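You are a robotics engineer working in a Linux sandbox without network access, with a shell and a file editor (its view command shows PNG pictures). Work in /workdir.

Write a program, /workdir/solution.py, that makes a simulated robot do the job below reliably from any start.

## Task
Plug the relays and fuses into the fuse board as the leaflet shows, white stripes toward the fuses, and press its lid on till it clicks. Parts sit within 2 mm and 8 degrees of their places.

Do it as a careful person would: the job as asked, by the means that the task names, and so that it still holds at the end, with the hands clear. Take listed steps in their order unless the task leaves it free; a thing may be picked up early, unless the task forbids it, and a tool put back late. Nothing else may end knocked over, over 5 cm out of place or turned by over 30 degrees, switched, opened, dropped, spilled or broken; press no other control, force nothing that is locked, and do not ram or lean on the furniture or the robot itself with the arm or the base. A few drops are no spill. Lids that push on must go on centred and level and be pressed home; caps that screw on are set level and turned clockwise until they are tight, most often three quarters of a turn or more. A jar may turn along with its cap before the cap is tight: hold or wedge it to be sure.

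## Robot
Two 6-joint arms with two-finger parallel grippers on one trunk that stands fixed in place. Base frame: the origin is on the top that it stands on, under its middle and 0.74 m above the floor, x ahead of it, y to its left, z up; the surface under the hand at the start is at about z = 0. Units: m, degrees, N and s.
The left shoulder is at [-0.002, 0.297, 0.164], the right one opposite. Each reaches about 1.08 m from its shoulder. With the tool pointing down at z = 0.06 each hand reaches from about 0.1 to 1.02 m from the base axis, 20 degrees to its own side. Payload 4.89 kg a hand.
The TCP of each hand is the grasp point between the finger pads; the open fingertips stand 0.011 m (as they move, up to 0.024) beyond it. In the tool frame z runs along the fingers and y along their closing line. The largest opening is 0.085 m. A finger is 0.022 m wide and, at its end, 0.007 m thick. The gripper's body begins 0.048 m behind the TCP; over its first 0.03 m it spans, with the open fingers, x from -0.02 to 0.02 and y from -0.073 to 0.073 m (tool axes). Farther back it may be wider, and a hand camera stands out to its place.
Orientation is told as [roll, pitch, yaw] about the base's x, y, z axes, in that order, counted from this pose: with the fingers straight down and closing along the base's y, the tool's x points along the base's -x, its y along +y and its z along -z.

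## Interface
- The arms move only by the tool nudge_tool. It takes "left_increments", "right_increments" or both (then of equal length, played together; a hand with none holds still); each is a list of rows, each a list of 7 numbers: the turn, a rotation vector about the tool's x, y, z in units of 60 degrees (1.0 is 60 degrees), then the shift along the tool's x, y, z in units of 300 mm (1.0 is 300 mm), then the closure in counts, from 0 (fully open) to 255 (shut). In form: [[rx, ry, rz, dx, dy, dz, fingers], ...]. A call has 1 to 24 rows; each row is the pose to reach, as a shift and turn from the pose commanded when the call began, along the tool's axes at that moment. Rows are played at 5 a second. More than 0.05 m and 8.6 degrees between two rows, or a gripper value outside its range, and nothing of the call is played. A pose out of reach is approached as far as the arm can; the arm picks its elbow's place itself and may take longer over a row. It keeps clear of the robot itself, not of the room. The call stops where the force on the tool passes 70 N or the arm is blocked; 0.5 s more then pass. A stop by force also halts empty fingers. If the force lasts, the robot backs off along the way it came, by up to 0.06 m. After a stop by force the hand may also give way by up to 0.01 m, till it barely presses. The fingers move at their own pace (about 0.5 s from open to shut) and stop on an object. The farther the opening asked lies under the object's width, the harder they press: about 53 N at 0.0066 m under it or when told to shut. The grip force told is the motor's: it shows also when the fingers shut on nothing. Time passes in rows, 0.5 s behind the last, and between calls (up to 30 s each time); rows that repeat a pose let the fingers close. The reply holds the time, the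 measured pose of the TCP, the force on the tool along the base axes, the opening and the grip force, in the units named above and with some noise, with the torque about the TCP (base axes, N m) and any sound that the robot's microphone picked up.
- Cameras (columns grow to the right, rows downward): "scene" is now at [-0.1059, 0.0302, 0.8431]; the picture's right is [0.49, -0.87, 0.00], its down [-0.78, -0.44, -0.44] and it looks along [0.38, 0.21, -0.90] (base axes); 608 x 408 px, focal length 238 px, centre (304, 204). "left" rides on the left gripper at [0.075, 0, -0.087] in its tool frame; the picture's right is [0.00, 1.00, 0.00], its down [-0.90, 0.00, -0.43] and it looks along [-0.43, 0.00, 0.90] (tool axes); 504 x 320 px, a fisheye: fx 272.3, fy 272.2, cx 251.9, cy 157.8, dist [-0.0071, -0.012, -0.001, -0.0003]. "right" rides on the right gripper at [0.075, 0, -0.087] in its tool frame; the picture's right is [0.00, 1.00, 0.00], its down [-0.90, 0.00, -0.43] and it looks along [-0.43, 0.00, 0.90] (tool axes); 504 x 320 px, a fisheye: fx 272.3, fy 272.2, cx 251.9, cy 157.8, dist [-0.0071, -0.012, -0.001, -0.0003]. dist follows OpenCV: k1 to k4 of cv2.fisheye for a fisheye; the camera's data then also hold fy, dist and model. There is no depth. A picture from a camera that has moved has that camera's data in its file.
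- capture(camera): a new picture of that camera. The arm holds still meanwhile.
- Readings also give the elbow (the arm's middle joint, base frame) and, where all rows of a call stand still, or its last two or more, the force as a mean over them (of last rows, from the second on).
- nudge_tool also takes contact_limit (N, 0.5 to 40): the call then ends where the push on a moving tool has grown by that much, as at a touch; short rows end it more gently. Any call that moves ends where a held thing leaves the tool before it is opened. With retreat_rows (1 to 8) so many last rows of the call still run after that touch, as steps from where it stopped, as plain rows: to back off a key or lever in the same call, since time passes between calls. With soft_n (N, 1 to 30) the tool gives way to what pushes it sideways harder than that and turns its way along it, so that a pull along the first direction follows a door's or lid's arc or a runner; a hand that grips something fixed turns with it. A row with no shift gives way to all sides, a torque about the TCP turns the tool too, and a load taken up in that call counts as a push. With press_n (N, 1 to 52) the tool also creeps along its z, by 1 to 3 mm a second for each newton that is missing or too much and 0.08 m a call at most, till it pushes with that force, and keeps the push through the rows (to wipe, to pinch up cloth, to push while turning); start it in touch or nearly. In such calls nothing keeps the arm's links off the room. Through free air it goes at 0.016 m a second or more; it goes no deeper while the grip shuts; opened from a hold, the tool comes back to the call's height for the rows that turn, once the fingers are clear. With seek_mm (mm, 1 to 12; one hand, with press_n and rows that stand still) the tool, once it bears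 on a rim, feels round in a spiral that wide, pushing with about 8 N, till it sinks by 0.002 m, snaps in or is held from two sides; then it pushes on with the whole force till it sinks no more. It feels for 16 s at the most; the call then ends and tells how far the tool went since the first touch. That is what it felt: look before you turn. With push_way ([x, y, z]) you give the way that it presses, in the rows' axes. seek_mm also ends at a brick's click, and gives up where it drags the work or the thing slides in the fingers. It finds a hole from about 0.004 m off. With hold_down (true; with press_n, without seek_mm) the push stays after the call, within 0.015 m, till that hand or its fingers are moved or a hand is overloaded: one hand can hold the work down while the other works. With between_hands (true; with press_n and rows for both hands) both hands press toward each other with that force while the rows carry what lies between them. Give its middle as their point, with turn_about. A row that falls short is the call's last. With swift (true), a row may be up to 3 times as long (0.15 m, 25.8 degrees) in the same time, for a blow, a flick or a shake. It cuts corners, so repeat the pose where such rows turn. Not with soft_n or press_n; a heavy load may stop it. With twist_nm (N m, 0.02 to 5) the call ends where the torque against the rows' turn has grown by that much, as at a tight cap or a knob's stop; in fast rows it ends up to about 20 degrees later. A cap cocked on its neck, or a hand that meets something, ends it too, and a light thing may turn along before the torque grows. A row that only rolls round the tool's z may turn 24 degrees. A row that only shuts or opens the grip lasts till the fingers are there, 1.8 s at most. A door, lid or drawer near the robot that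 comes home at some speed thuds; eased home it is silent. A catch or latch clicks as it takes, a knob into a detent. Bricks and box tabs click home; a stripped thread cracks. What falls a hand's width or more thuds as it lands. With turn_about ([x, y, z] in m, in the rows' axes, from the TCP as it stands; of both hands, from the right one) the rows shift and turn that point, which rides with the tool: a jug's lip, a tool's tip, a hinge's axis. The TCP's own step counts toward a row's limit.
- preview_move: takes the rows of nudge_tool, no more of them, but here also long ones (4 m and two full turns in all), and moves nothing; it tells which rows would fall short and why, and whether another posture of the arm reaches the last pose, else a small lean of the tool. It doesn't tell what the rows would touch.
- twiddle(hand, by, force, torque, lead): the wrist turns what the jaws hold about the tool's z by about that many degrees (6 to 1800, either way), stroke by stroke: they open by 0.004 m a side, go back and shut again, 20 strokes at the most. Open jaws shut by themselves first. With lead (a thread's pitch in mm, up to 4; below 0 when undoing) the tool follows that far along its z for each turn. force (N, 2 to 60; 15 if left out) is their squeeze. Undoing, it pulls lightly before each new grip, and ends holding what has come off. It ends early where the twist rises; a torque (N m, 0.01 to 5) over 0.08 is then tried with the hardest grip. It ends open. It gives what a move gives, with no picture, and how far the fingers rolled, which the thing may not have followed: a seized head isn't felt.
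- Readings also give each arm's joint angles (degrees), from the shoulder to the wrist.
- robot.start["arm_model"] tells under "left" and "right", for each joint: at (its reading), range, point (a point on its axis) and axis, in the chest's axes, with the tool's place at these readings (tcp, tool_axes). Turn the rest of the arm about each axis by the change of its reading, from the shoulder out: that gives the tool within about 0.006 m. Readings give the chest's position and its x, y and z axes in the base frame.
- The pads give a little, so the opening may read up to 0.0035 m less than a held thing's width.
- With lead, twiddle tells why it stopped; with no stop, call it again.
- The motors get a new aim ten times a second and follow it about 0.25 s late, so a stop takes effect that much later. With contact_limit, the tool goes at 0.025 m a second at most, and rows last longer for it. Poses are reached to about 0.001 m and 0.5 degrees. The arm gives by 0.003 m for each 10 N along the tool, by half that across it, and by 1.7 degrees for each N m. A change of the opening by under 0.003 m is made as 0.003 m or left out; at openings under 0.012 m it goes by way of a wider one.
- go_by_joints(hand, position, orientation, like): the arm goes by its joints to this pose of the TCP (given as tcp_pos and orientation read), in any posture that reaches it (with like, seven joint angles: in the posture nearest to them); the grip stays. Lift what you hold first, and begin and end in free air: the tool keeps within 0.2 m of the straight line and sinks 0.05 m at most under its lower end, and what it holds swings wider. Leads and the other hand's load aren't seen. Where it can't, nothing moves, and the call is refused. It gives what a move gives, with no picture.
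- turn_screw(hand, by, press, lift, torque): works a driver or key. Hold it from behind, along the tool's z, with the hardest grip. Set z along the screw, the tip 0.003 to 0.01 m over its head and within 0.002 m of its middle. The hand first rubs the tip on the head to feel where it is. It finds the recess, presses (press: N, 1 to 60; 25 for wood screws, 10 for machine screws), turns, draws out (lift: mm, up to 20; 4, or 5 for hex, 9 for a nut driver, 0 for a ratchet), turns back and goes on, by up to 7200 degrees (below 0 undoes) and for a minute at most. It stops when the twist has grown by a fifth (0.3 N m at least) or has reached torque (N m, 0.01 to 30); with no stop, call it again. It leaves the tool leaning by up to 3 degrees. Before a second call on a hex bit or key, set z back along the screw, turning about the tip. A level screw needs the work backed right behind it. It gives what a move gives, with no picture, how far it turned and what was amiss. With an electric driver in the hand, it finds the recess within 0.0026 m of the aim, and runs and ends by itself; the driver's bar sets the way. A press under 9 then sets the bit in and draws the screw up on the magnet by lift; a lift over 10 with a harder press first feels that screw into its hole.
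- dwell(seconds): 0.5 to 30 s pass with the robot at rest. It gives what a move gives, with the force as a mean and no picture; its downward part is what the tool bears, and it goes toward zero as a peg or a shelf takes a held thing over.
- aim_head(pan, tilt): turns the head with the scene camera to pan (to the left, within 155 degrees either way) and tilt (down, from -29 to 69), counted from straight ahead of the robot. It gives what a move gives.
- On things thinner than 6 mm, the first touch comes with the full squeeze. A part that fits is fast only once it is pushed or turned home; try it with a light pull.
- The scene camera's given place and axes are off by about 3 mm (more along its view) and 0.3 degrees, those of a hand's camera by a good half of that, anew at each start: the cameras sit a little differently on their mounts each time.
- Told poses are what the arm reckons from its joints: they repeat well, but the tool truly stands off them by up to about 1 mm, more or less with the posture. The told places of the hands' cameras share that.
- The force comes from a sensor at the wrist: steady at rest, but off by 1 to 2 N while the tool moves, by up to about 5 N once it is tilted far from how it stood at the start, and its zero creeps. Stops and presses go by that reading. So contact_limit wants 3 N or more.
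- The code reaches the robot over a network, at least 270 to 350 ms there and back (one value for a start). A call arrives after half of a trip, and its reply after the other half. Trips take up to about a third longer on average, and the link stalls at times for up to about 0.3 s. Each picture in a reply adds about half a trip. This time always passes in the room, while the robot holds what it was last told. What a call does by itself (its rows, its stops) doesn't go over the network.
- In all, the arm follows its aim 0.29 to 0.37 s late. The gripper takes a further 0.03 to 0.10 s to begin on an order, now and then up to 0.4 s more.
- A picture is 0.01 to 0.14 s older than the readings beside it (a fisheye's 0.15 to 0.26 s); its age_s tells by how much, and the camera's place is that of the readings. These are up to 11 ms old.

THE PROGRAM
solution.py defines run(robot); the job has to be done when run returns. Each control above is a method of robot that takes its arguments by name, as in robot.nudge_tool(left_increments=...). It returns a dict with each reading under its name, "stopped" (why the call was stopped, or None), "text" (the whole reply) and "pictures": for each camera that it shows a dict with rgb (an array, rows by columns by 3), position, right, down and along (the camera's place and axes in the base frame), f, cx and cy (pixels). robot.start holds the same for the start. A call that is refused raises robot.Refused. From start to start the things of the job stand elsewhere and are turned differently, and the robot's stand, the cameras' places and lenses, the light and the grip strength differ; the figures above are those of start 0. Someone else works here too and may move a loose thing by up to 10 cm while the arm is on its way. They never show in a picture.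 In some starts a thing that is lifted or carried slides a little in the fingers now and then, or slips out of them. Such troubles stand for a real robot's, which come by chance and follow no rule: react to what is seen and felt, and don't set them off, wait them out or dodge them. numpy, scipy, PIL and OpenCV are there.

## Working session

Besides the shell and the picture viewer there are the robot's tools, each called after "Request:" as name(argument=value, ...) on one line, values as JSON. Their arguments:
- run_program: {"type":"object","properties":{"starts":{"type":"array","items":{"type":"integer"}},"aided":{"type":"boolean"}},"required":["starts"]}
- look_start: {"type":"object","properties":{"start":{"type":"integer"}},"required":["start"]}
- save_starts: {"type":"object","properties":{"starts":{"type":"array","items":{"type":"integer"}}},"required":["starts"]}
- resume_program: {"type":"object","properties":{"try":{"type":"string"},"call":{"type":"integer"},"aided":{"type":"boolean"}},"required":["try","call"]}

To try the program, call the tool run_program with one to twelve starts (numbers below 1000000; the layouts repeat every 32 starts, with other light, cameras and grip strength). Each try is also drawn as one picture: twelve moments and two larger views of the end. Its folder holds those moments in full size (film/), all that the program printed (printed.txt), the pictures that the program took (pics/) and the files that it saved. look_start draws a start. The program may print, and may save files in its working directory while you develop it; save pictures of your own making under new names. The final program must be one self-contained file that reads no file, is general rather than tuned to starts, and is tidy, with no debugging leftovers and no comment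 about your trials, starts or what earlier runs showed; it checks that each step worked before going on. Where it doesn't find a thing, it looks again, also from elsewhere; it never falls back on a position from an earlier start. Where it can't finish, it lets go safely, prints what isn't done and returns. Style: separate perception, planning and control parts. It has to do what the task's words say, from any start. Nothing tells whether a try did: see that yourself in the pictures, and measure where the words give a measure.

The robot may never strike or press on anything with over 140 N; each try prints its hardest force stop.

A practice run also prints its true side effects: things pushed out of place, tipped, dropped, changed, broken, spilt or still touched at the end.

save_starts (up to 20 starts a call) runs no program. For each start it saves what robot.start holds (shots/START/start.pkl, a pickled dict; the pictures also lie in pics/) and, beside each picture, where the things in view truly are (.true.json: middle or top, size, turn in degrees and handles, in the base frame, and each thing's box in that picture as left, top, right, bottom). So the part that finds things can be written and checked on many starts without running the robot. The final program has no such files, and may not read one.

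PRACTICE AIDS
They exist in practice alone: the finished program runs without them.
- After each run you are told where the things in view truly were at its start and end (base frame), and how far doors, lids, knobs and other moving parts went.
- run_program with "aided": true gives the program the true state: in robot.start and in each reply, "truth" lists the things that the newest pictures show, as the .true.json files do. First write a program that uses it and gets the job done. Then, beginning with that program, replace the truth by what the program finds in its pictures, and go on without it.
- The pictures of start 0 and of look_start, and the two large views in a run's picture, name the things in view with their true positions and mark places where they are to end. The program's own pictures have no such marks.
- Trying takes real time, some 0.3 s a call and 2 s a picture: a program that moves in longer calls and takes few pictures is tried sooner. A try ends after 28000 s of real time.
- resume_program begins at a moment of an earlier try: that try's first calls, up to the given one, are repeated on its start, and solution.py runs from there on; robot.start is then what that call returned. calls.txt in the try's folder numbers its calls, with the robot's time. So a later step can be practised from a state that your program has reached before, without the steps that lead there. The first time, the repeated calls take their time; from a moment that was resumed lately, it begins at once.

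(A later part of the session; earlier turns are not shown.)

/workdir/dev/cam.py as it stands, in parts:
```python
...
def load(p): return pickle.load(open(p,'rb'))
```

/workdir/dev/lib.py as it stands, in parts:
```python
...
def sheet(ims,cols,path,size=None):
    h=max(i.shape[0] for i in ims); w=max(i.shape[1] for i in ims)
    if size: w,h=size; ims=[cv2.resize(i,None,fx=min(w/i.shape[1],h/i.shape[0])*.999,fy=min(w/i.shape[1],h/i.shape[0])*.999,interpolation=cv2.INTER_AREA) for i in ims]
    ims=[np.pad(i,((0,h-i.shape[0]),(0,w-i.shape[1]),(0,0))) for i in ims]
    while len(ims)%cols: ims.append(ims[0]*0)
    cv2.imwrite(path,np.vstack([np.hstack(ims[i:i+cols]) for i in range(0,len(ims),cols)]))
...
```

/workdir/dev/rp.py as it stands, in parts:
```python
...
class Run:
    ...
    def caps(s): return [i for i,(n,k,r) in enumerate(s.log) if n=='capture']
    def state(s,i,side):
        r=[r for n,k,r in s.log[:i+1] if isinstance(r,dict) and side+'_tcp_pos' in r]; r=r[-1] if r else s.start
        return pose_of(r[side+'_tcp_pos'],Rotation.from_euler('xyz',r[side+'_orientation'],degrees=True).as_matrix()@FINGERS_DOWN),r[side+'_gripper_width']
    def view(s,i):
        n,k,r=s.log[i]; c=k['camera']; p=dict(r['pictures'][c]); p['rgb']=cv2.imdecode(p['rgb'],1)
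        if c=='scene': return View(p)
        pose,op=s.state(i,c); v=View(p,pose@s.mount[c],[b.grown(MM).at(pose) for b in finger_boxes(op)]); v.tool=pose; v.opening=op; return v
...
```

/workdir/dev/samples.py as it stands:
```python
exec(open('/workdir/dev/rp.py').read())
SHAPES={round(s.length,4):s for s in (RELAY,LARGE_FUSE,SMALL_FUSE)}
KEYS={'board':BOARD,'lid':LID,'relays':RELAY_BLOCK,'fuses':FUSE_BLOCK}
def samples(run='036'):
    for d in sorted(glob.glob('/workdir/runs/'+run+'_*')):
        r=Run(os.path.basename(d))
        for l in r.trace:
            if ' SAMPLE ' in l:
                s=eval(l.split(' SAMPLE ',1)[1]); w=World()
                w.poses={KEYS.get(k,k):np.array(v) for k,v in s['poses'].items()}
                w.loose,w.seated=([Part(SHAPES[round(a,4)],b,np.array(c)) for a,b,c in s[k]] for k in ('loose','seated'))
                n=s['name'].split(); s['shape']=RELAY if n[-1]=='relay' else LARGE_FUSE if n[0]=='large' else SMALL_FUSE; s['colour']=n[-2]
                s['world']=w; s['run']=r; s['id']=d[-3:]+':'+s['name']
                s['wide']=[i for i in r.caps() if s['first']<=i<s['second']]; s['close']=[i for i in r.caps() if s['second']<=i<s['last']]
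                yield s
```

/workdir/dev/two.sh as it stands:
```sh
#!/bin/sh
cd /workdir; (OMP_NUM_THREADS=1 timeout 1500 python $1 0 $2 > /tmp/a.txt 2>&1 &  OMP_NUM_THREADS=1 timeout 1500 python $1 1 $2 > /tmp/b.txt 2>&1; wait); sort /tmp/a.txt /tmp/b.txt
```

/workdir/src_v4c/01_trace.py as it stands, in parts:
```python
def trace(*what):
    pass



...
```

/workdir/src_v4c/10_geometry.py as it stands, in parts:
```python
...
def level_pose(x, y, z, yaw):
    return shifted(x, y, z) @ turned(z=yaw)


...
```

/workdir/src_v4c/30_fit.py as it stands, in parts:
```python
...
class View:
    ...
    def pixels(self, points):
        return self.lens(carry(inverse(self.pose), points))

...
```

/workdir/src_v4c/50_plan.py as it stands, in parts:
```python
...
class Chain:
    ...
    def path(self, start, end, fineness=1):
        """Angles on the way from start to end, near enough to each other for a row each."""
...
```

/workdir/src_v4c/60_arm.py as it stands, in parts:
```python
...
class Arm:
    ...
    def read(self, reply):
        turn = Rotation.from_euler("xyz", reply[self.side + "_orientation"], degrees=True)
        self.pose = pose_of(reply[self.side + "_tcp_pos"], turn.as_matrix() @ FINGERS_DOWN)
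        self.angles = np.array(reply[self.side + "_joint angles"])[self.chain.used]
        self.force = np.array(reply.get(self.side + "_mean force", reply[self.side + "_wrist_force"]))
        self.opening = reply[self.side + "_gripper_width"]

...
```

```bash
cd /workdir/runs/039_start137; grep -n -E "^\[(22[0-9]|23[0-9]|149[0-9]|150[0-9])\]" trace.txt | cut -c1-170 | head -40; sed -n '220,240p;1485,1510p' calls.txt; python - <<'PY'
import pickle,numpy as np
np.set_printoptions(precision=3,suppress=True,linewidth=200)
s,L=pickle.load(open('log.pkl','rb'))
from collections import Counter
print(Counter(n for n,_,_ in L[222:1497]))
for i in list(range(220,236))+list(range(1470,1502)):
    n,kw,r=L[i]
    if isinstance(r,str): print(i+1,n,'REFUSED',r[:150]); continue
    if n=='preview_move': print(i+1,n,list(kw)[0][:5],r['text'][:200].replace('\n',' | '))
    else: print(i+1,n,list(kw)[0][:5],len(list(kw.values())[0]),r.get('right_tcp_pos'),r.get('right_orientation'),r.get('right_joint angles'),r.get('left_tcp_pos'),r['stopped'])
PY
```

```text
90:[222] stray 1.638
91:[222] free, level 1.738 1.698
92:[222] lies [-47.87 108.21  13.  ] [ 0. -0. -1.]
93:[1497] TROUBLE there is no clear way for the arm
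94:[1498] TROUBLE the right arm fell short
95:[1499] TROUBLE the right arm fell short
96:[1500] TROUBLE the right arm fell short
97:[1500] step looking over the bench
98:[1501] TROUBLE the right arm fell short
99:[1502] TROUBLE the right arm fell short
100:[1503] TROUBLE the right arm fell short
101:[1504] TROUBLE the right arm fell short
102:[1505] TROUBLE the right arm fell short
103:[1505] step the large 40 A fuse
104:[1506] TROUBLE the right arm fell short
105:[1507] TROUBLE the right arm fell short
106:[1508] TROUBLE the right arm fell short
107:[1509] TROUBLE the right arm fell short
220 316.1 s preview_move
221 318.7 s nudge_tool
222 319.0 s capture
223 325.2 s preview_move
224 326.1 s preview_move
225 326.7 s preview_move
226 327.8 s preview_move
227 328.5 s preview_move
228 329.4 s preview_move
229 330.1 s preview_move
230 331.1 s preview_move
231 331.7 s preview_move
232 332.4 s preview_move
233 332.8 s preview_move
234 333.6 s preview_move
235 334.1 s preview_move
236 334.7 s preview_move
237 335.2 s preview_move
238 336.1 s preview_move
239 336.8 s preview_move
240 337.5 s preview_move
1485 1169.6 s preview_move
1486 1170.1 s preview_move
1487 1170.8 s preview_move
1488 1171.5 s preview_move
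1489 1172.2 s preview_move
1490 1173.8 s preview_move
1491 1174.2 s preview_move
1492 1174.6 s preview_move
1493 1175.0 s preview_move
1494 1175.6 s preview_move
1495 1176.1 s preview_move
1496 1176.6 s preview_move
1497 1177.0 s preview_move
1498 1178.8 s nudge_tool
1499 1180.0 s nudge_tool
1500 1181.1 s nudge_tool
1501 1182.3 s nudge_tool
1502 1183.4 s nudge_tool
1503 1184.5 s nudge_tool
1504 1185.7 s nudge_tool
1505 1186.8 s nudge_tool
1506 1188.0 s nudge_tool
1507 1189.2 s nudge_tool
1508 1190.3 s nudge_tool
1509 1191.5 s nudge_tool
1510 1192.6 s nudge_tool
Counter({'preview_move': 1275})
221 nudge_tool right 8 [-0.077, 0.1287, 0.0848] [-0.2, 15.0, 144.9] [95.3, 24.1, 0.0, 99.4, 113.7, 101.5, -48.6] [-0.0739, 0.1535, 0.7025] None
222 capture camer 5 None None None None None
223 preview_move right right hand would fall short: row 2, 3, 4, 5, 6, 7, 8, 9, 10, 11, 12, 13, 14, 15, 16, 17, 18, 19, 20, 21 (row 2: the arm would meet the robot's body; short by 0.046 m and 12.0 degrees; another posture 
224 preview_move right right hand would fall short: row 2, 3, 4, 5, 6, 7, 8, 9, 10, 11, 12, 13, 14, 15, 16, 17, 18, 19, 20, 21, 22 (row 2: the arm would meet the robot's body; short by 0.043 m and 12.0 degrees; another post
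225 preview_move right right hand would fall short: row 2, 3, 4, 5, 6, 7, 8, 9, 10, 11, 12, 13, 14, 15, 16, 17, 18, 19, 20, 21, 22, 23, 24 (row 2: the arm would meet the robot's body; short by 0.082 m and 0.0 degrees; anoth
226 preview_move right right hand would fall short: row 2, 3, 4, 5, 6, 7, 8, 9, 10, 11, 12, 13, 14, 15, 16, 17, 18, 19, 20, 21, 22, 23, 24 (row 2: the arm would meet the robot's body; short by 0.086 m and 0.0 degrees; anoth
227 preview_move right right hand would fall short: row 2, 3, 4, 5, 6, 7, 8, 9, 10, 11, 12, 13, 14, 15, 16, 17, 18, 19, 20, 21 (row 2: the arm would meet the robot's body; short by 0.046 m and 12.0 degrees; another posture 
228 preview_move right right hand would fall short: row 2, 3, 4, 5, 6, 7, 8, 9, 10, 11, 12, 13, 14, 15, 16, 17, 18, 19, 20, 21, 22 (row 2: the arm would meet the robot's body; short by 0.043 m and 12.0 degrees; another post
229 preview_move right right hand would fall short: row 2, 3, 4, 5, 6, 7, 8, 9, 10, 11, 12, 13, 14, 15, 16, 17, 18, 19, 20, 21, 22, 23, 24 (row 2: the arm would meet the robot's body; short by 0.082 m and 0.0 degrees; anoth
230 preview_move right right hand would fall short: row 2, 3, 4, 5, 6, 7, 8, 9, 10, 11, 12, 13, 14, 15, 16, 17, 18, 19, 20, 21, 22, 23, 24 (row 2: the arm would meet the robot's body; short by 0.086 m and 0.0 degrees; anoth
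231 preview_move right right hand would fall short: row 2, 3, 4, 5, 6, 7, 8, 9, 10, 11, 12, 13, 14 (row 2: the arm would meet the robot's body; short by 0.073 m and 6.0 degrees; another posture of the arm reaches the last p
232 preview_move right right hand would fall short: row 1, 2, 3, 4, 5, 6, 7, 8, 9, 10, 11, 12, 13, 14 (row 1: the arm would meet the robot's body; short by 0.043 m and 2.0 degrees; another posture of the arm reaches the las
233 preview_move right right hand would fall short: row 2, 3, 4, 5, 6, 7, 8, 9, 10, 11, 12, 13, 14, 15, 16, 17, 18, 19, 20, 21 (row 2: the arm would meet the robot's body; short by 0.041 m and 0.0 degrees; another posture o
234 preview_move right right hand would fall short: row 2, 3, 4, 5, 6, 7, 8, 9, 10, 11, 12, 13, 14, 15, 16, 17, 18, 19, 20, 21, 22, 23, 24 (row 2: the arm would meet the robot's body; short by 0.043 m and 0.0 degrees; anoth
235 preview_move right right hand would fall short: row 2, 3, 4, 5, 6, 7, 8, 9, 10, 11, 12, 13, 14 (row 2: the arm would meet the robot's body; short by 0.073 m and 6.0 degrees; another posture of the arm reaches the last p
236 preview_move right right hand would fall short: row 1, 2, 3, 4, 5, 6, 7, 8, 9, 10, 11, 12, 13, 14 (row 1: the arm would meet the robot's body; short by 0.043 m and 2.0 degrees; another posture of the arm reaches the las
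1471 preview_move right right hand would fall short: row 8, 9 (row 8: the arm would meet the robot's body; short by 0.042 m and 1.0 degrees; no clear posture reaches the last pose from here; it does with the tool turned by [
1472 preview_move right right hand would fall short: row 12, 13 (row 12: the arm would meet the robot's body; short by 0.039 m and 0.0 degrees; no clear posture reaches the last pose from here; it does with the tool turned b
1473 preview_move right right hand would fall short: row 2, 3, 4, 5, 6, 7, 12, 13 (row 2: the arm would meet the robot's body; short by 0.024 m and 2.0 degrees; no clear posture reaches the last pose from here; it does with 
1474 preview_move right right hand would fall short: row 14, 15 (row 14: the arm would meet the robot's body; short by 0.041 m and 0.0 degrees; no clear posture reaches the last pose from here; it does with the tool turned b
1475 preview_move right every row is in reach
1476 preview_move right right hand would fall short: row 1, 2, 3, 4, 5, 6, 7, 8 (row 1: the arm would meet the robot's body; short by 0.01 m and 4.0 degrees; another posture of the arm reaches the last pose)
1477 preview_move right right hand would fall short: row 1, 2, 3, 4, 5, 6, 7, 8, 9, 10 (row 1: the arm would meet the robot's body; short by 0.012 m and 4.0 degrees; another posture of the arm reaches the last pose)
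1478 preview_move right right hand would fall short: row 1, 2, 3, 4, 5, 6, 7, 8, 9, 10, 11, 12, 13, 14, 15, 16 (row 1: the arm would meet the robot's body; short by 0.033 m and 11.0 degrees; another posture of the arm reache
1479 preview_move right right hand would fall short: row 1, 2, 3, 4, 5, 6, 7, 8, 9, 10, 11, 12, 13, 14, 15, 16 (row 1: the arm would meet the robot's body; short by 0.044 m and 11.0 degrees; another posture of the arm reache
1480 preview_move right every row is in reach
1481 preview_move right right hand would fall short: row 1, 2, 3, 4, 5, 6, 7, 8 (row 1: the arm would meet the robot's body; short by 0.01 m and 4.0 degrees; another posture of the arm reaches the last pose)
1482 preview_move right right hand would fall short: row 2, 3, 4, 5, 6, 7, 8, 9, 10 (row 2: the arm would meet the robot's body; short by 0.017 m and 13.0 degrees; another posture of the arm reaches the last pose)
1483 preview_move right right hand would fall short: row 1, 2, 3, 4, 5, 6, 7, 8, 9, 10, 11, 12, 13, 14, 15, 16 (row 1: the arm would meet the robot's body; short by 0.033 m and 11.0 degrees; another posture of the arm reache
1484 preview_move right right hand would fall short: row 1, 2, 3, 4, 5, 6, 7, 8, 9, 10, 11, 12, 13, 14, 15, 16 (row 1: the arm would meet the robot's body; short by 0.044 m and 11.0 degrees; another posture of the arm reache
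1485 preview_move right every row is in reach
1486 preview_move right right hand would fall short: row 1, 2, 3, 4, 5, 6, 7, 8, 9 (row 1: the arm would meet the robot's body; short by 0.01 m and 4.0 degrees; another posture of the arm reaches the last pose)
1487 preview_move right right hand would fall short: row 2, 3, 4, 5, 6, 7, 8, 9, 10 (row 2: the arm would meet the robot's body; short by 0.017 m and 13.0 degrees; another posture of the arm reaches the last pose)
1488 preview_move right right hand would fall short: row 1, 2, 3, 4, 5, 6, 7, 8, 9, 10, 11, 12, 13, 14, 15, 16 (row 1: the arm would meet the robot's body; short by 0.033 m and 11.0 degrees; another posture of the arm reache
1489 preview_move right right hand would fall short: row 1, 2, 3, 4, 5, 6, 7, 8, 9, 10, 11, 12, 13, 14, 15, 16 (row 1: the arm would meet the robot's body; short by 0.044 m and 11.0 degrees; another posture of the arm reache
1490 preview_move right right hand would fall short: row 8, 9, 10, 11 (row 8: the arm would meet the robot's body; short by 0.005 m and 8.0 degrees; no clear posture reaches the last pose from here; it does with the tool tur
1491 preview_move right right hand would fall short: row 11, 12, 13 (row 11: the arm would meet the robot's body; short by 0.019 m and 3.0 degrees; no clear posture reaches the last pose from here; it does with the tool turn
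1492 preview_move right right hand would fall short: row 11, 12, 13 (row 11: the arm would meet the robot's body; short by 0.019 m and 3.0 degrees; no clear posture reaches the last pose from here; it does with the tool turn
1493 preview_move right right hand would fall short: row 13, 14, 15 (row 13: the arm would meet the robot's body; short by 0.023 m and 3.0 degrees; no clear posture reaches the last pose from here; it does with the tool turn
1494 preview_move right right hand would fall short: row 2, 3, 4, 5, 6, 7, 8, 9, 10, 11, 12, 13, 14, 15, 16, 17, 18, 19, 20, 21, 22, 23, 24 (row 2: the arm would meet the robot's body; short by 0.014 m and 5.0 degrees; anoth
1495 preview_move right right hand would fall short: row 2, 3, 4, 5, 6, 7, 8, 9, 10, 11, 12, 13, 14, 15, 16, 17, 18, 19, 20, 21, 22, 23 (row 2: the arm would meet the robot's body; short by 0.029 m and 5.0 degrees; another p
1496 preview_move right right hand would fall short: row 2, 3, 4, 5, 6, 7, 8, 9, 10, 11, 12, 13, 14, 15, 16, 17, 18, 19, 20, 21, 22, 23 (row 2: the arm would meet the robot's body; short by 0.031 m and 5.0 degrees; another p
1497 preview_move right right hand would fall short: row 2, 3, 4, 5, 6, 7, 8, 9, 10, 11, 12, 13, 14, 15, 16, 17, 18, 19, 20, 21, 22, 23 (row 2: the arm would meet the robot's body; short by 0.023 m and 4.0 degrees; another p
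1498 nudge_tool right 6 [-0.0769, 0.1284, 0.1179] [-0.2, 15.0, 144.8] [95.3, 21.7, 0.0, 97.3, 109.3, 101.5, -48.6] [-0.0739, 0.1535, 0.7025] None
1499 nudge_tool right 7 [-0.0769, 0.1283, 0.1178] [-0.2, 15.0, 144.8] [95.3, 21.7, 0.0, 97.3, 109.3, 101.5, -48.6] [-0.0739, 0.1535, 0.7025] None
1500 nudge_tool right 6 [-0.0769, 0.1283, 0.1178] [-0.2, 15.0, 144.8] [95.3, 21.7, 0.0, 97.3, 109.3, 101.5, -48.6] [-0.0739, 0.1535, 0.7025] None
1501 nudge_tool right 6 [-0.0769, 0.1283, 0.1178] [-0.2, 15.0, 144.8] [95.3, 21.7, 0.0, 97.3, 109.3, 101.5, -48.6] [-0.0739, 0.1535, 0.7025] None
1502 nudge_tool right 6 [-0.0769, 0.1283, 0.1178] [-0.2, 15.0, 144.8] [95.3, 21.7, 0.0, 97.3, 109.3, 101.5, -48.6] [-0.0739, 0.1535, 0.7025] None
```

```bash
cd /workdir/runs; awk '/INJECT drop blue/{f=1} f' 039_start141/trace.txt | grep -v -E "sweep|box |calibrate" | cut -c1-150 | head -70; echo ======; awk '/SEATED PUMP/{f=1} f' 039_start145/trace.txt | grep -v -E "sweep|box |calibrate" | cut -c1-150 | head -50
```

```text
[490] INJECT drop blue 0.0191 0.400 2 [ 0.09 -0.1   0.12]
[490] TROUBLE injected
[505] measure blue [ 0.44  0.54  1.86 -0.    0.   -0.17] 0.219 0.159
[511] locate [  72.39 -168.44] 27.899 0.892
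[511] scores [0.97 0.   0.   0.   0.   1.   0.   0.56]
[511] parts [('red', 19, 28), ('yellow', 19, 28), ('blue', 19, 28)]
[517] measure blue [ 1.45 -1.33 -0.    0.    0.    0.13] 0.509 0.585
[518] hold blue 0.0017 -62.101
[521] measure blue [ 2.47 -1.43 -0.    0.    0.    0.18] 0.571 0.593
[523] settle [-0.31  0.67 -0.24]
[524] settle [-0.11 -0.33 -0.24]
[529] slide -3.000 0.470
[530] settle [0.58 0.1  0.27]
[531] push 12 -3.400 [0.06 1.08 1.78] False
[532] push 22 0.0000 [-1.94  6.15 20.5 ] False
[534] seek [157.9 -74.1  66.9] [0.06 1.72 7.07] False
[534] TROUBLE it does not find its way in
[538] slide 2.000 0.468
[539] settle [ 0.16 -0.63  1.8 ]
[540] push 12 -5.600 [-0.19  0.79  0.48] False
[541] push 2 0.900 [-0.81  2.29  7.33] False
[559] measure blue [ 0.38  0.5   1.86 -0.    0.   -0.39] 0.219 0.151
[565] locate [  72.36 -168.64] 27.921 0.973
[565] scores [0.96 0.   0.   0.   0.   1.   0.   0.37]
[565] parts [('red', 19, 28), ('yellow', 19, 28), ('blue', 19, 28)]
[571] measure blue [ 0.42 -1.25 -0.   -0.    0.    0.46] 0.509 0.533
[572] hold blue 0.0016 -62.079
[575] measure blue [ 2.76 -1.34 -0.   -0.    0.    0.19] 0.510 0.575
[577] settle [-0.36  0.08 -0.24]
[582] slide 0.0000 0.497
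[583] settle [ 0.3  -0.28 -0.33]
[584] push 12 -4.400 [-0.2   0.79 -0.83] False
[585] push 18 0.300 [-2.06  5.89 17.75] False
[586] push 28 0.300 [-2.9   8.   25.88] False
[587] push 38 0.200 [-4.24 10.45 36.14] False
[588] push 48 -1.100 [-7.    8.69 41.74] False
[589] push 56 -2.400 [-4.19  9.26 45.49] False
[591] push -5 2.100 [-0.12  0.88 -0.97] False
[592] TROUBLE it does not click home
[596] slide -0.500 0.442
[597] settle [ 0.25 -0.03 -0.5 ]
[598] push 12 -4.900 [ 0.31  0.99 -0.57] False
[599] push 2 -0.400 [ 0.27  1.13 -0.55] False
[614] measure blue [ 0.24  0.71  1.86 -0.    0.   -0.13] 0.263 0.161
[620] locate [  72.53 -168.63] 27.870 0.862
[620] scores [0.94 0.   0.   0.   0.   1.   0.   0.37]
[620] parts [('red', 19, 28), ('yellow', 19, 28), ('blue', 19, 28)]
[626] measure blue [ 1.39 -0.75  0.   -0.    0.    0.24] 0.557 0.614
[627] hold blue 0.0016 -62.130
[630] measure blue [ 1.74 -1.34 -0.   -0.    0.   -0.19] 0.429 0.578
[632] settle [-0.03 -0.18 -0.34]
[637] slide -0.500 0.524
[638] settle [-0.2   0.2   0.17]
[639] push 12 -4.100 [ 0.01  0.86 -0.3 ] False
[640] push 18 0.0000 [-1.54  4.73 15.5 ] False
[641] push 28 0.0000 [-4.09  4.67 25.37] False
[642] push 38 -0.1000 [-5.54  7.29 35.48] False
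[643] push 48 -0.1000 [-6.54  9.2  43.31] False
[644] push 56 -2.300 [-8.13  8.89 45.62] False
[646] push -5 2.200 [ 0.16  1.13 -1.01] False
[647] TROUBLE it does not click home
[651] slide -2.000 0.517
[652] settle [ 0.09 -0.35  0.  ]
[653] push 12 -4.900 [-0.01  1.16 -0.43] False
[654] push 2 0.1000 [0.03 1.29 1.71] False
[678] measure blue [ 0.34  0.62  1.86 -0.    0.   -0.29] 0.219 0.163
[684] locate [  72.34 -168.69] 27.902 0.914
[684] scores [0.97 0.   0.   0.   0.   1.   0.   0.41]
[684] parts [('red', 19, 28), ('yellow', 19, 28), ('blue', 19, 28)]
[690] measure blue [ 2.18 -0.28 -0.    0.    0.   -0.07] 0.557 0.594
======
[205] SEATED PUMP relay 1
[205] step the HORN relay
[216] locate [ 83.84 147.81] 74.398 0.835
[216] scores [0.   0.46 0.   0.  ]
[216] parts [('grey', 28, -16)]
[216] TROUBLE it is not in its block
[230] measure black [-1.6   1.    5.   -0.   -0.    1.25] 0.241 0.234
[240] locate [ 83.68 147.63] 74.452 0.830
[240] scores [0.   0.44 0.   0.  ]
[240] parts [('grey', 28, -16)]
[258] patch [245. 190.  56.] 0.0000
[258] patch [215.   0.  56.] 0.0000
[258] patch [225. -45.  44.] 0.0000
[258] patch [240. 215.  56.] 0.0000
[258] patch [210.  35.  44.] 0.0000
[258] patch [185. -45.  44.] 0.0000
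[258] patch [ 210. -105.   56.] 0.838
[258] patch [ 50. 110.  44.] 0.0000
[258] patch [375. -90.  56.] 0.972
[258] patch [ 220. -130.   44.] 0.0000
[258] TROUBLE it is nowhere to be seen
[270] measure black [-1.37  0.79  5.    0.   -0.    1.84] 0.262 0.236
[280] locate [ 84.11 147.87] -15.409 0.746
[280] scores [0.4  0.01 0.   0.06]
[280] parts [('black', 28, -15)]
[286] measure black [-0.33 -0.09 -0.   -0.   -0.   -0.01] 0.818 0.561
[287] hold black 0.0009 74.591
[290] measure black [-0.26 -0.03 -0.   -0.   -0.    0.24] 0.986 0.704
[291] settle [-0.34 -0.04 -0.23]
[296] slide 0.0000 0.495
[297] settle [ 0.51  0.36 -0.18]
[298] push 12 -3.000 [-1.08 -0.45  4.26] False
[299] push 22 -3.100 [-3.36 -2.91 16.51] False
[300] push 18 0.200 [-3.53 -3.34 21.67] True
[304] measure black [-0.03  0.32 -0.   -0.   -0.   -0.04] 0.813 0.444
[304] SEATED HORN relay 2
[304] step looking over the bench
[309] step the large 40 A fuse
[316] locate [  68.94 -178.18] 32.844 0.967
[316] scores [0.97 0.86 0.97 0.76 0.92 1.   1.   0.83]
[316] parts [('red', 19, 33), ('blue', 29, 33), ('orange', 29, 33), ('red', 29, 33), ('green', 29, 33), ('yellow', 19, 33), ('yellow', 29, 33), ('blue
[317] hold orange 0.0013 -57.156
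[320] measure orange [-0.09  0.09 -0.    0.   -0.   -0.2 ] 0.723 0.636
[321] settle [ 0.3  -0.06 -0.02]
[326] slide 0.0000 0.523
[327] settle [-0.32  0.08 -0.31]
[328] push 12 -2.900 [-0.28  0.63  4.92] False
[329] push 22 -3.900 [-1.21  2.67 11.18] False
[330] push 18 0.200 [ 0.74  4.09 19.01] True
[334] measure orange [ 0.54 -0.57  0.    0.   -0.    0.2 ] 0.759 0.514
```

```bash
cd /workdir/runs; awk '/INJECT drop black/{f=1} f' 039_start143/trace.txt | grep -v -E "sweep|box |calibrate" | cut -c1-150 | head -60; cat ../dev/mkset.py
```

```text
[35] INJECT drop black 0.0280 0.650 4 [0.13 0.1  0.13]
[35] TROUBLE injected
[48] measure black [-1.25  0.27  4.   -0.    0.   -0.01] 0.283 0.294
[54] locate [ 66.56 161.87] 5.801 0.755
[54] scores [0.   0.7  0.66 0.66]
[54] parts [('green', 28, 6), ('black', 28, 6), ('grey', 28, 6)]
[60] measure black [ 0.4  -0.02 -0.   -0.   -0.    0.35] 0.762 0.579
[78] patch [105. 130.  56.] 0.0000
[78] patch [ 80. -20.  23.] 0.0000
[78] patch [305. 240.  56.] 0.776
[78] patch [ 95. 180.  32.] 0.0000
[78] patch [455. 250.   4.] 0.0000
[78] patch [420. 215.  32.] 0.0000
[78] patch [315. -75.  44.] 0.0000
[78] patch [300. 400.  23.] 0.0000
[78] patch [440. 230.  14.] 0.0000
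[78] patch [210.  20.  44.] 0.0000
[78] TROUBLE it is nowhere to be seen
[90] measure black [-1.6  -0.61  5.   -0.   -0.   -0.1 ] 0.310 0.308
[96] locate [ 66.35 161.81] 5.932 0.772
[96] scores [0.   0.69 0.73 0.62]
[96] parts [('green', 28, 6), ('black', 28, 6), ('grey', 28, 6)]
[102] measure black [ 0.36 -0.05  0.   -0.   -0.   -0.4 ] 0.783 0.589
[120] patch [ 80. -15.  23.] 0.0000
[120] patch [105. 130.  56.] 0.0000
[120] patch [130.  95.  32.] 0.0000
[120] patch [315. -55.  56.] 0.0000
[120] patch [ 95. 180.  32.] 0.0000
[120] patch [210.  20.  44.] 0.0000
[120] patch [240. 390.  32.] 0.0000
[120] patch [340.  -5.  56.] 0.0000
[120] patch [325. -30.  56.] 0.0000
[120] patch [305. 265.  56.] 0.0000
[120] TROUBLE it is nowhere to be seen
[138] measure black [-1.53 -0.42  5.   -0.   -0.    0.1 ] 0.286 0.301
[144] locate [ 66.72 161.78] 5.931 0.701
[144] scores [0.01 0.74 0.54 0.65]
[144] parts [('green', 28, 6), ('black', 28, 6), ('grey', 28, 6)]
[150] measure black [-0.06 -0.2   0.   -0.   -0.   -0.38] 0.735 0.574
[168] patch [ 95. 180.  32.] 0.0000
[168] patch [200. 105.  14.] 0.0000
[168] patch [105. 125.  56.] 0.0000
[168] patch [145. 100.  14.] 0.0000
[168] patch [305. 345.  44.] 0.0000
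[168] patch [455. 170.  14.] 0.0000
[168] patch [425. 160.  32.] 0.0000
[168] patch [ 80. -10.  32.] 0.0000
[168] patch [335. -10.  56.] 0.0000
[168] patch [305. -80.  56.] 0.0000
[168] TROUBLE it is nowhere to be seen
[177] measure black [-1.43  0.56  3.   -0.   -0.   -0.36] 0.271 0.313
[183] locate [ 66.59 161.81] -84.037 0.759
[183] scores [0.74 0.61 0.01 0.71]
[183] parts [('green', 28, 6), ('grey', 28, 6), ('black', 28, 6)]
[189] measure black [-0.   -0.26  0.   -0.   -0.    0.21] 0.741 0.577
[207] patch [105. 130.  56.] 0.0000
[207] patch [ 80. -20.  23.] 0.0000
[207] patch [ 95. 180.  32.] 0.0000
[207] patch [435. 240.  14.] 0.0000
[207] patch [315. -75.  44.] 0.0000
exec(open('/workdir/dev/samples.py').read())
import re
OUT='/workdir/tmp/set'; os.makedirs(OUT,exist_ok=True)
def pack(r,i):
    n,k,rep=r.log[i]; c=k['camera']; pose,op=r.state(i,c); return (rep['pictures'][c],pose@r.mount[c],pose,op)
def wdump(w): return dict(poses={next((n for n,k in KEYS.items() if k==t),t):p for t,p in w.poses.items()},loose=[(p.shape.length,p.colour,p.pose) for p in w.loose],seated=[(p.shape.length,p.colour,p.pose) for p in w.seated])
def slim(start): return {k:v for k,v in start.items()}
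k=0
if '036' in sys.argv:
  for n,s in enumerate(samples()):
    if s['truth'] and s['truth']['centre'][2]>0 and n not in (2,4,6,8,20,21,41,44,45):
        r=s['run']; pickle.dump(dict(id=s['id'],length=s['shape'].length,colour=s['colour'],truth=s['truth'],origin=np.array(s['origin']),world=wdump(s['world']),wide=[pack(r,i) for i in s['wide']],close=[pack(r,i) for i in s['close']],start=r.start),open(f'{OUT}/a{n:02d}.pkl','wb'))
for run in [a for a in sys.argv[1:] if a!='036']:
  for d in [d for d in sorted(glob.glob('/workdir/runs/'+run+'_*')) if os.path.exists(d+'/log.pkl')]:
    r=Run(os.path.basename(d)); L=r.trace; at=lambda l:int(l[1:l.index(']')])
    for j,l in enumerate(L):
        if ' INJECT ' not in l: continue
        colour,length=l.split()[3],float(l.split()[4]); shape=SHAPES[length]
        stop=next((m for m in range(j+1,len(L)) if ' step ' in L[m] or ' INJECT ' in L[m]),len(L))
        pl=[m for m in range(j,stop) if ' patch ' in L[m]]
        if not pl: continue
        i=at(L[pl[0]]); caps=[c for c in r.caps() if at(l)<c<i]
        scene=[c for c in caps if r.log[c][1]['camera']=='scene']
        wide=[c for c in caps[-6:] if r.log[c][1]['camera']!='scene' and r.view(c).tool[2,3]>0.13]
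        top=list(r.board.values())[0]; w=World(); first=[c for c in r.caps() if r.log[c][1]['camera']=='scene'][0]
        err=shifted(*find_things(r.view(first),BASES,None,True)[BOARD][:2,3]-top[:2,3]); v=r.view(scene[0]); v.pose=inverse(err)@v.pose
        w.poses=find_things(v,BASES,top@shifted(z=-.04),True)
        socket=[s for s in RELAY_SOCKETS+FUSE_SOCKETS if s.shape==shape and s.colour==colour][0]; block=block_of(socket)
        loc=[L[m] for m in range(j,pl[0]) if ' locate ' in L[m]][-1]; x,y,yaw=map(float,re.findall(r'-?\d+\.\d*',loc)[:3]); w.poses[block]=level_pose(x/1e3,y/1e3,0,yaw)
        name=('' if shape==RELAY else 'large ' if shape==LARGE_FUSE else 'small ')+colour+(' relay' if shape==RELAY else ' fuse')
        T=[]
        for c in caps:
            for t,p in zip([t for t in r.log[c][2]['truth'] if t['name'].split()[-1] in('relay','fuse')],truth_parts(r,c)):
                if all(np.linalg.norm(np.array(t['centre'])-u['centre'])>.004 for u,_ in T): T.append((t,p))
        pockets=[w.poses[block]@shifted(*q,0.018) for q in block.pockets]; truth=None
        for t,p in T:
            if t.get('tilt',0)<5 and min(np.linalg.norm(p.pose[:3,3]-(top@s.place)[:3,3]) for s in RELAY_SOCKETS+FUSE_SOCKETS)<.003: w.seated.append(p)
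            elif t.get('tilt',0)<5 and min(np.linalg.norm(p.pose[:3,3]-q[:3,3]) for q in pockets)<.004: w.loose.append(p)
            elif t['name']==name and (truth is None or True) and not (t.get('tilt',0)<5 and abs(p.pose[2,3]-.018)<.002): truth=t
        if truth is None: print(d[-3:],name,'no truth'); continue
        before=[p for c in r.caps() if c<at(l) for p in truth_parts(r,c) if p.shape==shape and p.colour==colour and min(np.linalg.norm(p.pose[:3,3]-q[:3,3]) for q in pockets)<.004]
        li=[m for m in range(j,stop) if ' lies ' in L[m]]
        close=[c for c in r.caps() if c<at(L[li[0]])][-4:] if li else []
        pickle.dump(dict(id=d[-3:]+':'+name,length=length,colour=colour,truth=truth,origin=before[-1].pose if before else None,world=wdump(w),wide=[pack(r,c) for c in wide],close=[pack(r,c) for c in close],start=r.start),open(f'{OUT}/{run[1:]}_{k:02d}.pkl','wb'))
        print(k,d[-3:],name,truth['centre'],truth.get('tilt'),len(wide),len(close),len(w.loose),len(w.seated),bool(before),flush=True); k+=1
```

View /workdir/runs/039_start143/film.png

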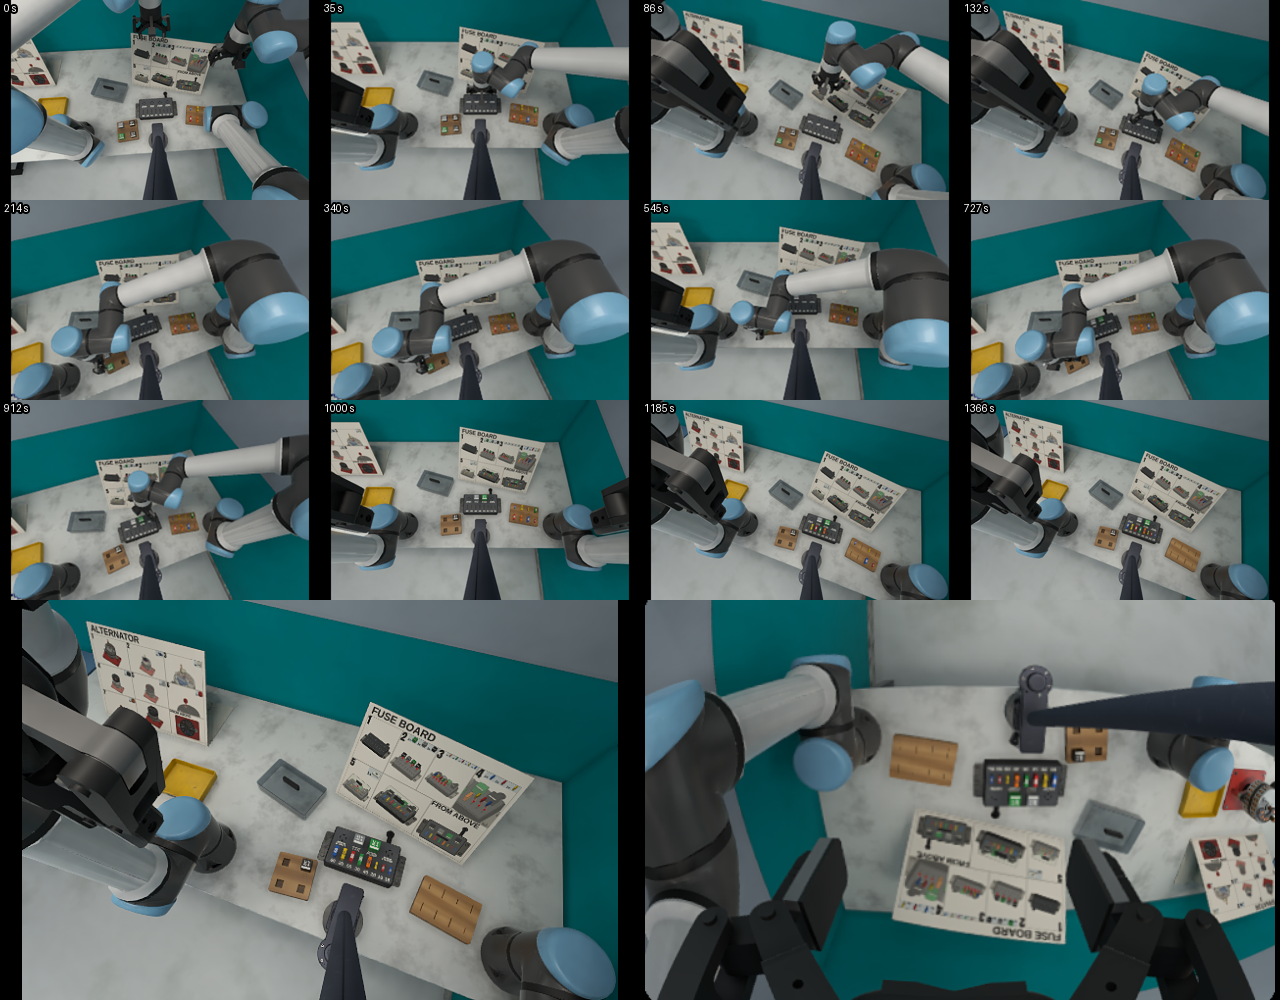

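```bash
cd /workdir/runs; for d in 02[2-9]* 03[6-9]*; do [ -f $d/trace.txt ] && echo "$d $(grep -m1 ' scores ' $d/trace.txt | cut -d' ' -f3-) $(grep -m1 ' parts ' $d/trace.txt | grep -o -E "black|grey|green" | tr '\n' ' ')"; done | python -c "
import sys,re
R=[]
for l in sys.stdin:
    s=[float(x) for x in re.findall(r'\d\.\d*',l.split('[')[1])] if '[' in l else []
    n=re.findall('black|grey|green',l)
    if len(s)==4: R.append((min(s),l.strip()))
for r in sorted(R)[:14]: print(r[1])
print(len(R))
"; cat ../dev/samples.py | head -40; ls 039_start145/pics | sed -n '1,200p' | tr '\n' ' ' | fold -w 200 | head -12
```

```text
022_start42 [0.31 0.7  0.63 0.68] black green black grey
027_start96 [0.66 0.33 0.63 0.7 ] black black grey green
025_start74 [0.34 0.71 0.66 0.62] black green black grey
039_start137 [0.6  0.35 0.66 0.71] black black grey green
024_start73 [0.36 0.7  0.61 0.65] black green black grey
039_start135 [0.72 0.36 0.65 0.55] green grey black black
023_start64 [0.37 0.71 0.62 0.6 ] black green black grey
028_start112 [0.37 0.69 0.7  0.56] black green black grey
038_start127 [0.55 0.69 0.5  0.37] black green black grey
039_start138 [0.37 0.71 0.65 0.62] black green black grey
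023_start49 [0.72 0.38 0.6  0.76] black black grey green
028_start103 [0.66 0.38 0.57 0.5 ] green grey black black
028_start105 [0.38 0.73 0.68 0.65] black green black grey
036_start113 [0.38 0.74 0.7  0.59] black green black grey
88
exec(open('/workdir/dev/rp.py').read())
SHAPES={round(s.length,4):s for s in (RELAY,LARGE_FUSE,SMALL_FUSE)}
KEYS={'board':BOARD,'lid':LID,'relays':RELAY_BLOCK,'fuses':FUSE_BLOCK}
def samples(run='036'):
    for d in sorted(glob.glob('/workdir/runs/'+run+'_*')):
        r=Run(os.path.basename(d))
        for l in r.trace:
            if ' SAMPLE ' in l:
                s=eval(l.split(' SAMPLE ',1)[1]); w=World()
                w.poses={KEYS.get(k,k):np.array(v) for k,v in s['poses'].items()}
                w.loose,w.seated=([Part(SHAPES[round(a,4)],b,np.array(c)) for a,b,c in s[k]] for k in ('loose','seated'))
                n=s['name'].split(); s['shape']=RELAY if n[-1]=='relay' else LARGE_FUSE if n[0]=='large' else SMALL_FUSE; s['colour']=n[-2]
                s['world']=w; s['run']=r; s['id']=d[-3:]+':'+s['name']
                s['wide']=[i for i in r.caps() if s['first']<=i<s['second']]; s['close']=[i for i in r.caps() if s['second']<=i<s['last']]
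                yield s
000_left.json 000_left.png 000_right.json 000_right.png 000_scene.json 000_scene.png 009_scene.json 009_scene.png 014_right.json 014_right.png 018_right.json 018_right.png 022_right.json 022_right.png
 025_right.json 025_right.png 029_right.json 029_right.png 032_right.json 032_right.png 037_right.json 037_right.png 046_right.json 046_right.png 058_right.json 058_right.png 063_right.json 063_right.
png 070_right.json 070_right.png 083_right.json 083_right.png 088_right.json 088_right.png 103_scene.json 103_scene.png 108_left.json 108_left.png 111_left.json 111_left.png 115_left.json 115_left.png
 118_left.json 118_left.png 121_left.json 121_left.png 125_left.json 125_left.png 135_right.json 135_right.png 138_right.json 138_right.png 141_right.json 141_right.png 145_right.json 145_right.png 14
8_right.json 148_right.png 151_right.json 151_right.png 155_right.json 155_right.png 158_right.json 158_right.png 162_right.json 162_right.png 165_right.json 165_right.png 168_right.json 168_right.png
 172_right.json 172_right.png 180_right.json 180_right.png 191_right.json 191_right.png 202_right.json 202_right.png 211_right.json 211_right.png 226_left.json 226_left.png 233_left.json 233_left.png 
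242_left.json 242_left.png 251_right.json 251_right.png 254_right.json 254_right.png 261_scene.json 261_scene.png 266_left.json 266_left.png 269_left.json 269_left.png 277_right.json 277_right.png 280
_right.json 280_right.png 283_right.json 283_right.png 286_right.json 286_right.png 290_right.json 290_right.png 293_right.json 293_right.png 296_right.json 296_right.png 299_right.json 299_right.png 
305_scene.json 305_scene.png 309_left.json 309_left.png 312_left.json 312_left.png 320_right.json 320_right.png 323_right.json 323_right.png 326_right.json 326_right.png 329_right.json 329_right.png 3
33_right.json 333_right.png 340_right.json 340_right.png 348_right.json 348_right.png 353_scene.json 353_scene.png 357_left.json 357_left.png 360_left.json 360_left.png 364_left.json 364_left.png 370_
left.json 370_left.png 379_left.json 379_left.png 383_left.json 383_left.png 393_scene.json 393_scene.png 398_left.json 398_left.png 401_left.json 401_left.png 404_left.json 404_left.png 407_left.json
 407_left.png 410_left.json 410_left.png 413_left.json 413_left.png 418_left.json 418_left.png 424_left.json 424_left.png 432_left.json 432_left.png 440_left.json 440_left.png 447_left.json 447_left.p
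```

```bash
cd /workdir; cat dev/rp.py; cat > dev/y2.py <<'EOF'
exec(open('/workdir/dev/rp.py').read())
import re
ims=[]
for name,k in (('039_start145',1),('039_start137',0),('039_start135',0),('039_start138',0)):
    r=Run(name); L=[l for l in r.trace if ' locate ' in l]
    l=[l for l in L if l.startswith('[216]')][0] if k else L[0]
    i=int(l[1:l.index(']')]); x,y,yaw=map(float,re.findall(r'-?\d+\.\d*',l)[:3])
    for c in [c for c in r.caps() if c<i][-2:]:
        v=r.view(c); p=v.pixels(np.array([[x/1e3,y/1e3,0.03]]))[0].astype(int)
        im=v.rgb[max(p[1]-105,0):p[1]+105,max(p[0]-120,0):p[0]+120,::-1].astype(np.uint8); ims.append(cv2.resize(im,None,fx=1.6,fy=1.6)[::-1,::-1])
sheet(ims,4,'tmp/y2.png')
EOF
python dev/y2.py
```

```text
exec(open('/workdir/dev/lib.py').read())
class Run:
    def __init__(s,name):
        s.dir=sorted(glob.glob('/workdir/runs/'+name+'*'))[0]; s.start,s.log=load(s.dir+'/log.pkl')
        s.trace=open(s.dir+'/trace.txt').read().split('\n')
        s.mount={}; s.board={}
        for side in ('left','right'):
            s.mount[side]=inverse(s.state(-1,side)[0])@View(s.start['pictures'][side]).pose
        cache=s.dir+'/cal.pkl'
        if os.path.exists(cache): s.mount,s.board=load(cache); return
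        b=None
        for l in s.trace:
            if ' calibrate [' in l:
                i=int(l[1:l.index(']')]); cs=[j for j in s.caps() if j<i]; side=s.log[cs[-1]][1]['camera']
                if side in s.board: continue
                if b is None: b=find_things(s.view([j for j in cs if s.log[j][1]["camera"]=="scene"][0]),BASES,None,True)[BOARD]
                vs=[s.view(j) for j in cs[-4:] if s.log[j][1]['camera']==side]
                top,c,sup=calibrate(vs,b); s.mount[side]=s.mount[side]@c; s.board[side]=top; b=top@shifted(z=-.04)
        pickle.dump((s.mount,s.board),open(cache,'wb'))
    def caps(s): return [i for i,(n,k,r) in enumerate(s.log) if n=='capture']
    def state(s,i,side):
        r=[r for n,k,r in s.log[:i+1] if isinstance(r,dict) and side+'_tcp_pos' in r]; r=r[-1] if r else s.start
        return pose_of(r[side+'_tcp_pos'],Rotation.from_euler('xyz',r[side+'_orientation'],degrees=True).as_matrix()@FINGERS_DOWN),r[side+'_gripper_width']
    def view(s,i):
        n,k,r=s.log[i]; c=k['camera']; p=dict(r['pictures'][c]); p['rgb']=cv2.imdecode(p['rgb'],1)
        if c=='scene': return View(p)
        pose,op=s.state(i,c); v=View(p,pose@s.mount[c],[b.grown(MM).at(pose) for b in finger_boxes(op)]); v.tool=pose; v.opening=op; return v
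def crop(v,box,sc=2,gain=1.3):
    im=(255*(v.rgb[box[1]:box[3],box[0]:box[2],::-1]/255)**(1/gain)).astype(np.uint8)
    return cv2.resize(im,None,fx=sc,fy=sc,interpolation=cv2.INTER_CUBIC)[::-1,::-1].copy()
def held_report(r):
    out=[]
    for i in r.caps():
        n,k,rep=r.log[i]
        if k['camera']=='scene' or 'truth' not in rep: continue
        tool,op=r.state(i,k['camera'])
        st=[x for _,_,x in r.log[:i] if isinstance(x,dict) and k['camera']+'_finger_force' in x][-1]
        if st[k['camera']+'_finger_force']<20: continue
        if not rep['truth']: continue
        t=min(rep['truth'],key=lambda t:np.linalg.norm(np.array(t['centre'])-tool[:3,3]))
        out.append((i,t['name'],carry(inverse(tool),t['centre'])*1e3,t.get('tilt'),round(tilt_of(tool@pose_of(axes=FINGERS_DOWN)))))
    return out
def moved_report(r):
    last={}
    for i in r.caps():
        for t in r.log[i][2].get('truth',[]):
            if 'block' in t['name'] or 'leaflet' in t['name'] or 'tray' in t['name'] or 'lid' in t['name']:
                c=np.array(t['centre'])
                if t['name'] in last and np.linalg.norm(c-last[t['name']][0])>0.0025 and c[2]<0.035+0.2*('leaflet' in t['name']): print('  moved',i,t['name'],last[t['name']],c,t['yaw'])
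                last[t['name']]=(c,t['yaw'],i)

def truth_parts(r,i):
    out=[]
    for t in r.log[i][2].get('truth',[]):
        w=t['name'].split()
        if w[-1] not in('relay','fuse'): continue
        shape=RELAY if w[-1]=='relay' else LARGE_FUSE if w[0]=='large' else SMALL_FUSE
        c=t['centre']; out.append(Part(shape,w[-2],level_pose(c[0],c[1],c[2]-(shape.height+shape.pins)/2+shape.pins,t['yaw']+90)))
    return out
```

View /workdir/tmp/y2.png

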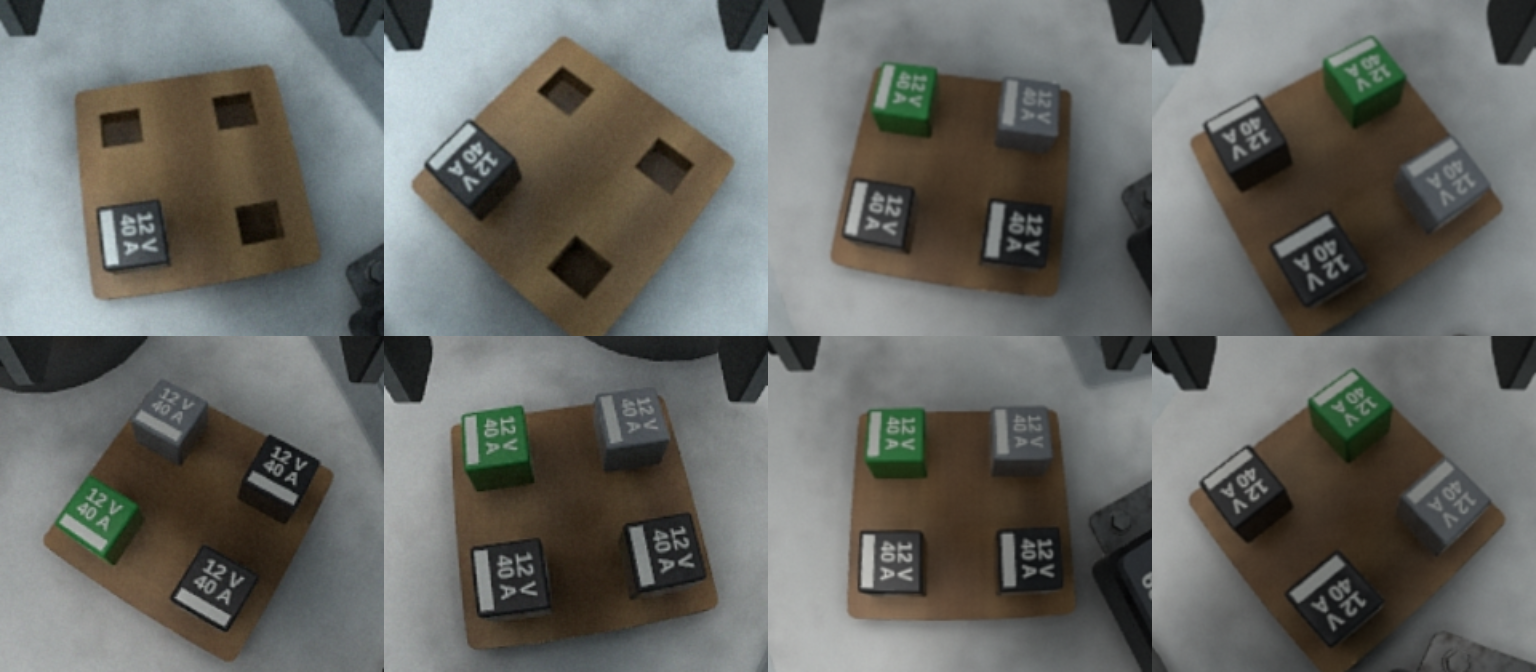

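```bash
cd /workdir; cat > dev/y3.py <<'EOF'
exec(open('/workdir/dev/rp.py').read())
import re
OUT=[]
ds=[d for d in sorted(glob.glob('/workdir/runs/0[23]*')) if os.path.exists(d+'/log.pkl') and os.path.exists(d+'/trace.txt') and int(d.split('/')[-1][:3])>=22]
for d in ds[int(sys.argv[1])::2]:
    try: r=Run(os.path.basename(d))
    except Exception as e: print(d,'skip',repr(e)[:60]); continue
    L=r.trace; n=0
    for j,l in enumerate(L):
        if ' locate ' in l and j+2<len(L) and ' scores ' in L[j+1] and len(re.findall(r'\d\.\d*',L[j+1].split('scores')[1]))==4:
            n+=1
            if n>5: break
            i=int(l[1:l.index(']')]); x,y,yaw=map(float,re.findall(r'-?\d+\.\d*',l)[:3]); cs=[c for c in r.caps() if c<i][-2:]
            def pack(i):
                _,k,rep=r.log[i]; c=k['camera']; pose,op=r.state(i,c); return (rep['pictures'][c],pose@r.mount[c],pose,op)
            OUT.append(dict(id=os.path.basename(d)+':%d'%i,pose=level_pose(x/1e3,y/1e3,0,yaw),views=[pack(c) for c in cs if r.log[c][1]['camera']!='scene'],truth=[t for c in cs for t in r.log[c][2].get('truth',[]) if 'relay' in t['name'] and 'block' not in t['name']],old=L[j+1]+L[j+2]))
pickle.dump(OUT,open('/workdir/tmp/pockets_%s.pkl'%sys.argv[1],'wb')); print(len(OUT))
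EOF
time dev/two.sh dev/y3.py
```

```text
/workdir/runs/029_start108 skip KeyError('left')
/workdir/runs/030_start108 skip KeyError('left')
/workdir/runs/031_start108 skip KeyError('left')
/workdir/runs/032_start108 skip KeyError('left')
/workdir/runs/033_start102 skip KeyError('left')
64
69
real	2m42.004s
user	4m42.733s
sys	0m6.202s
```

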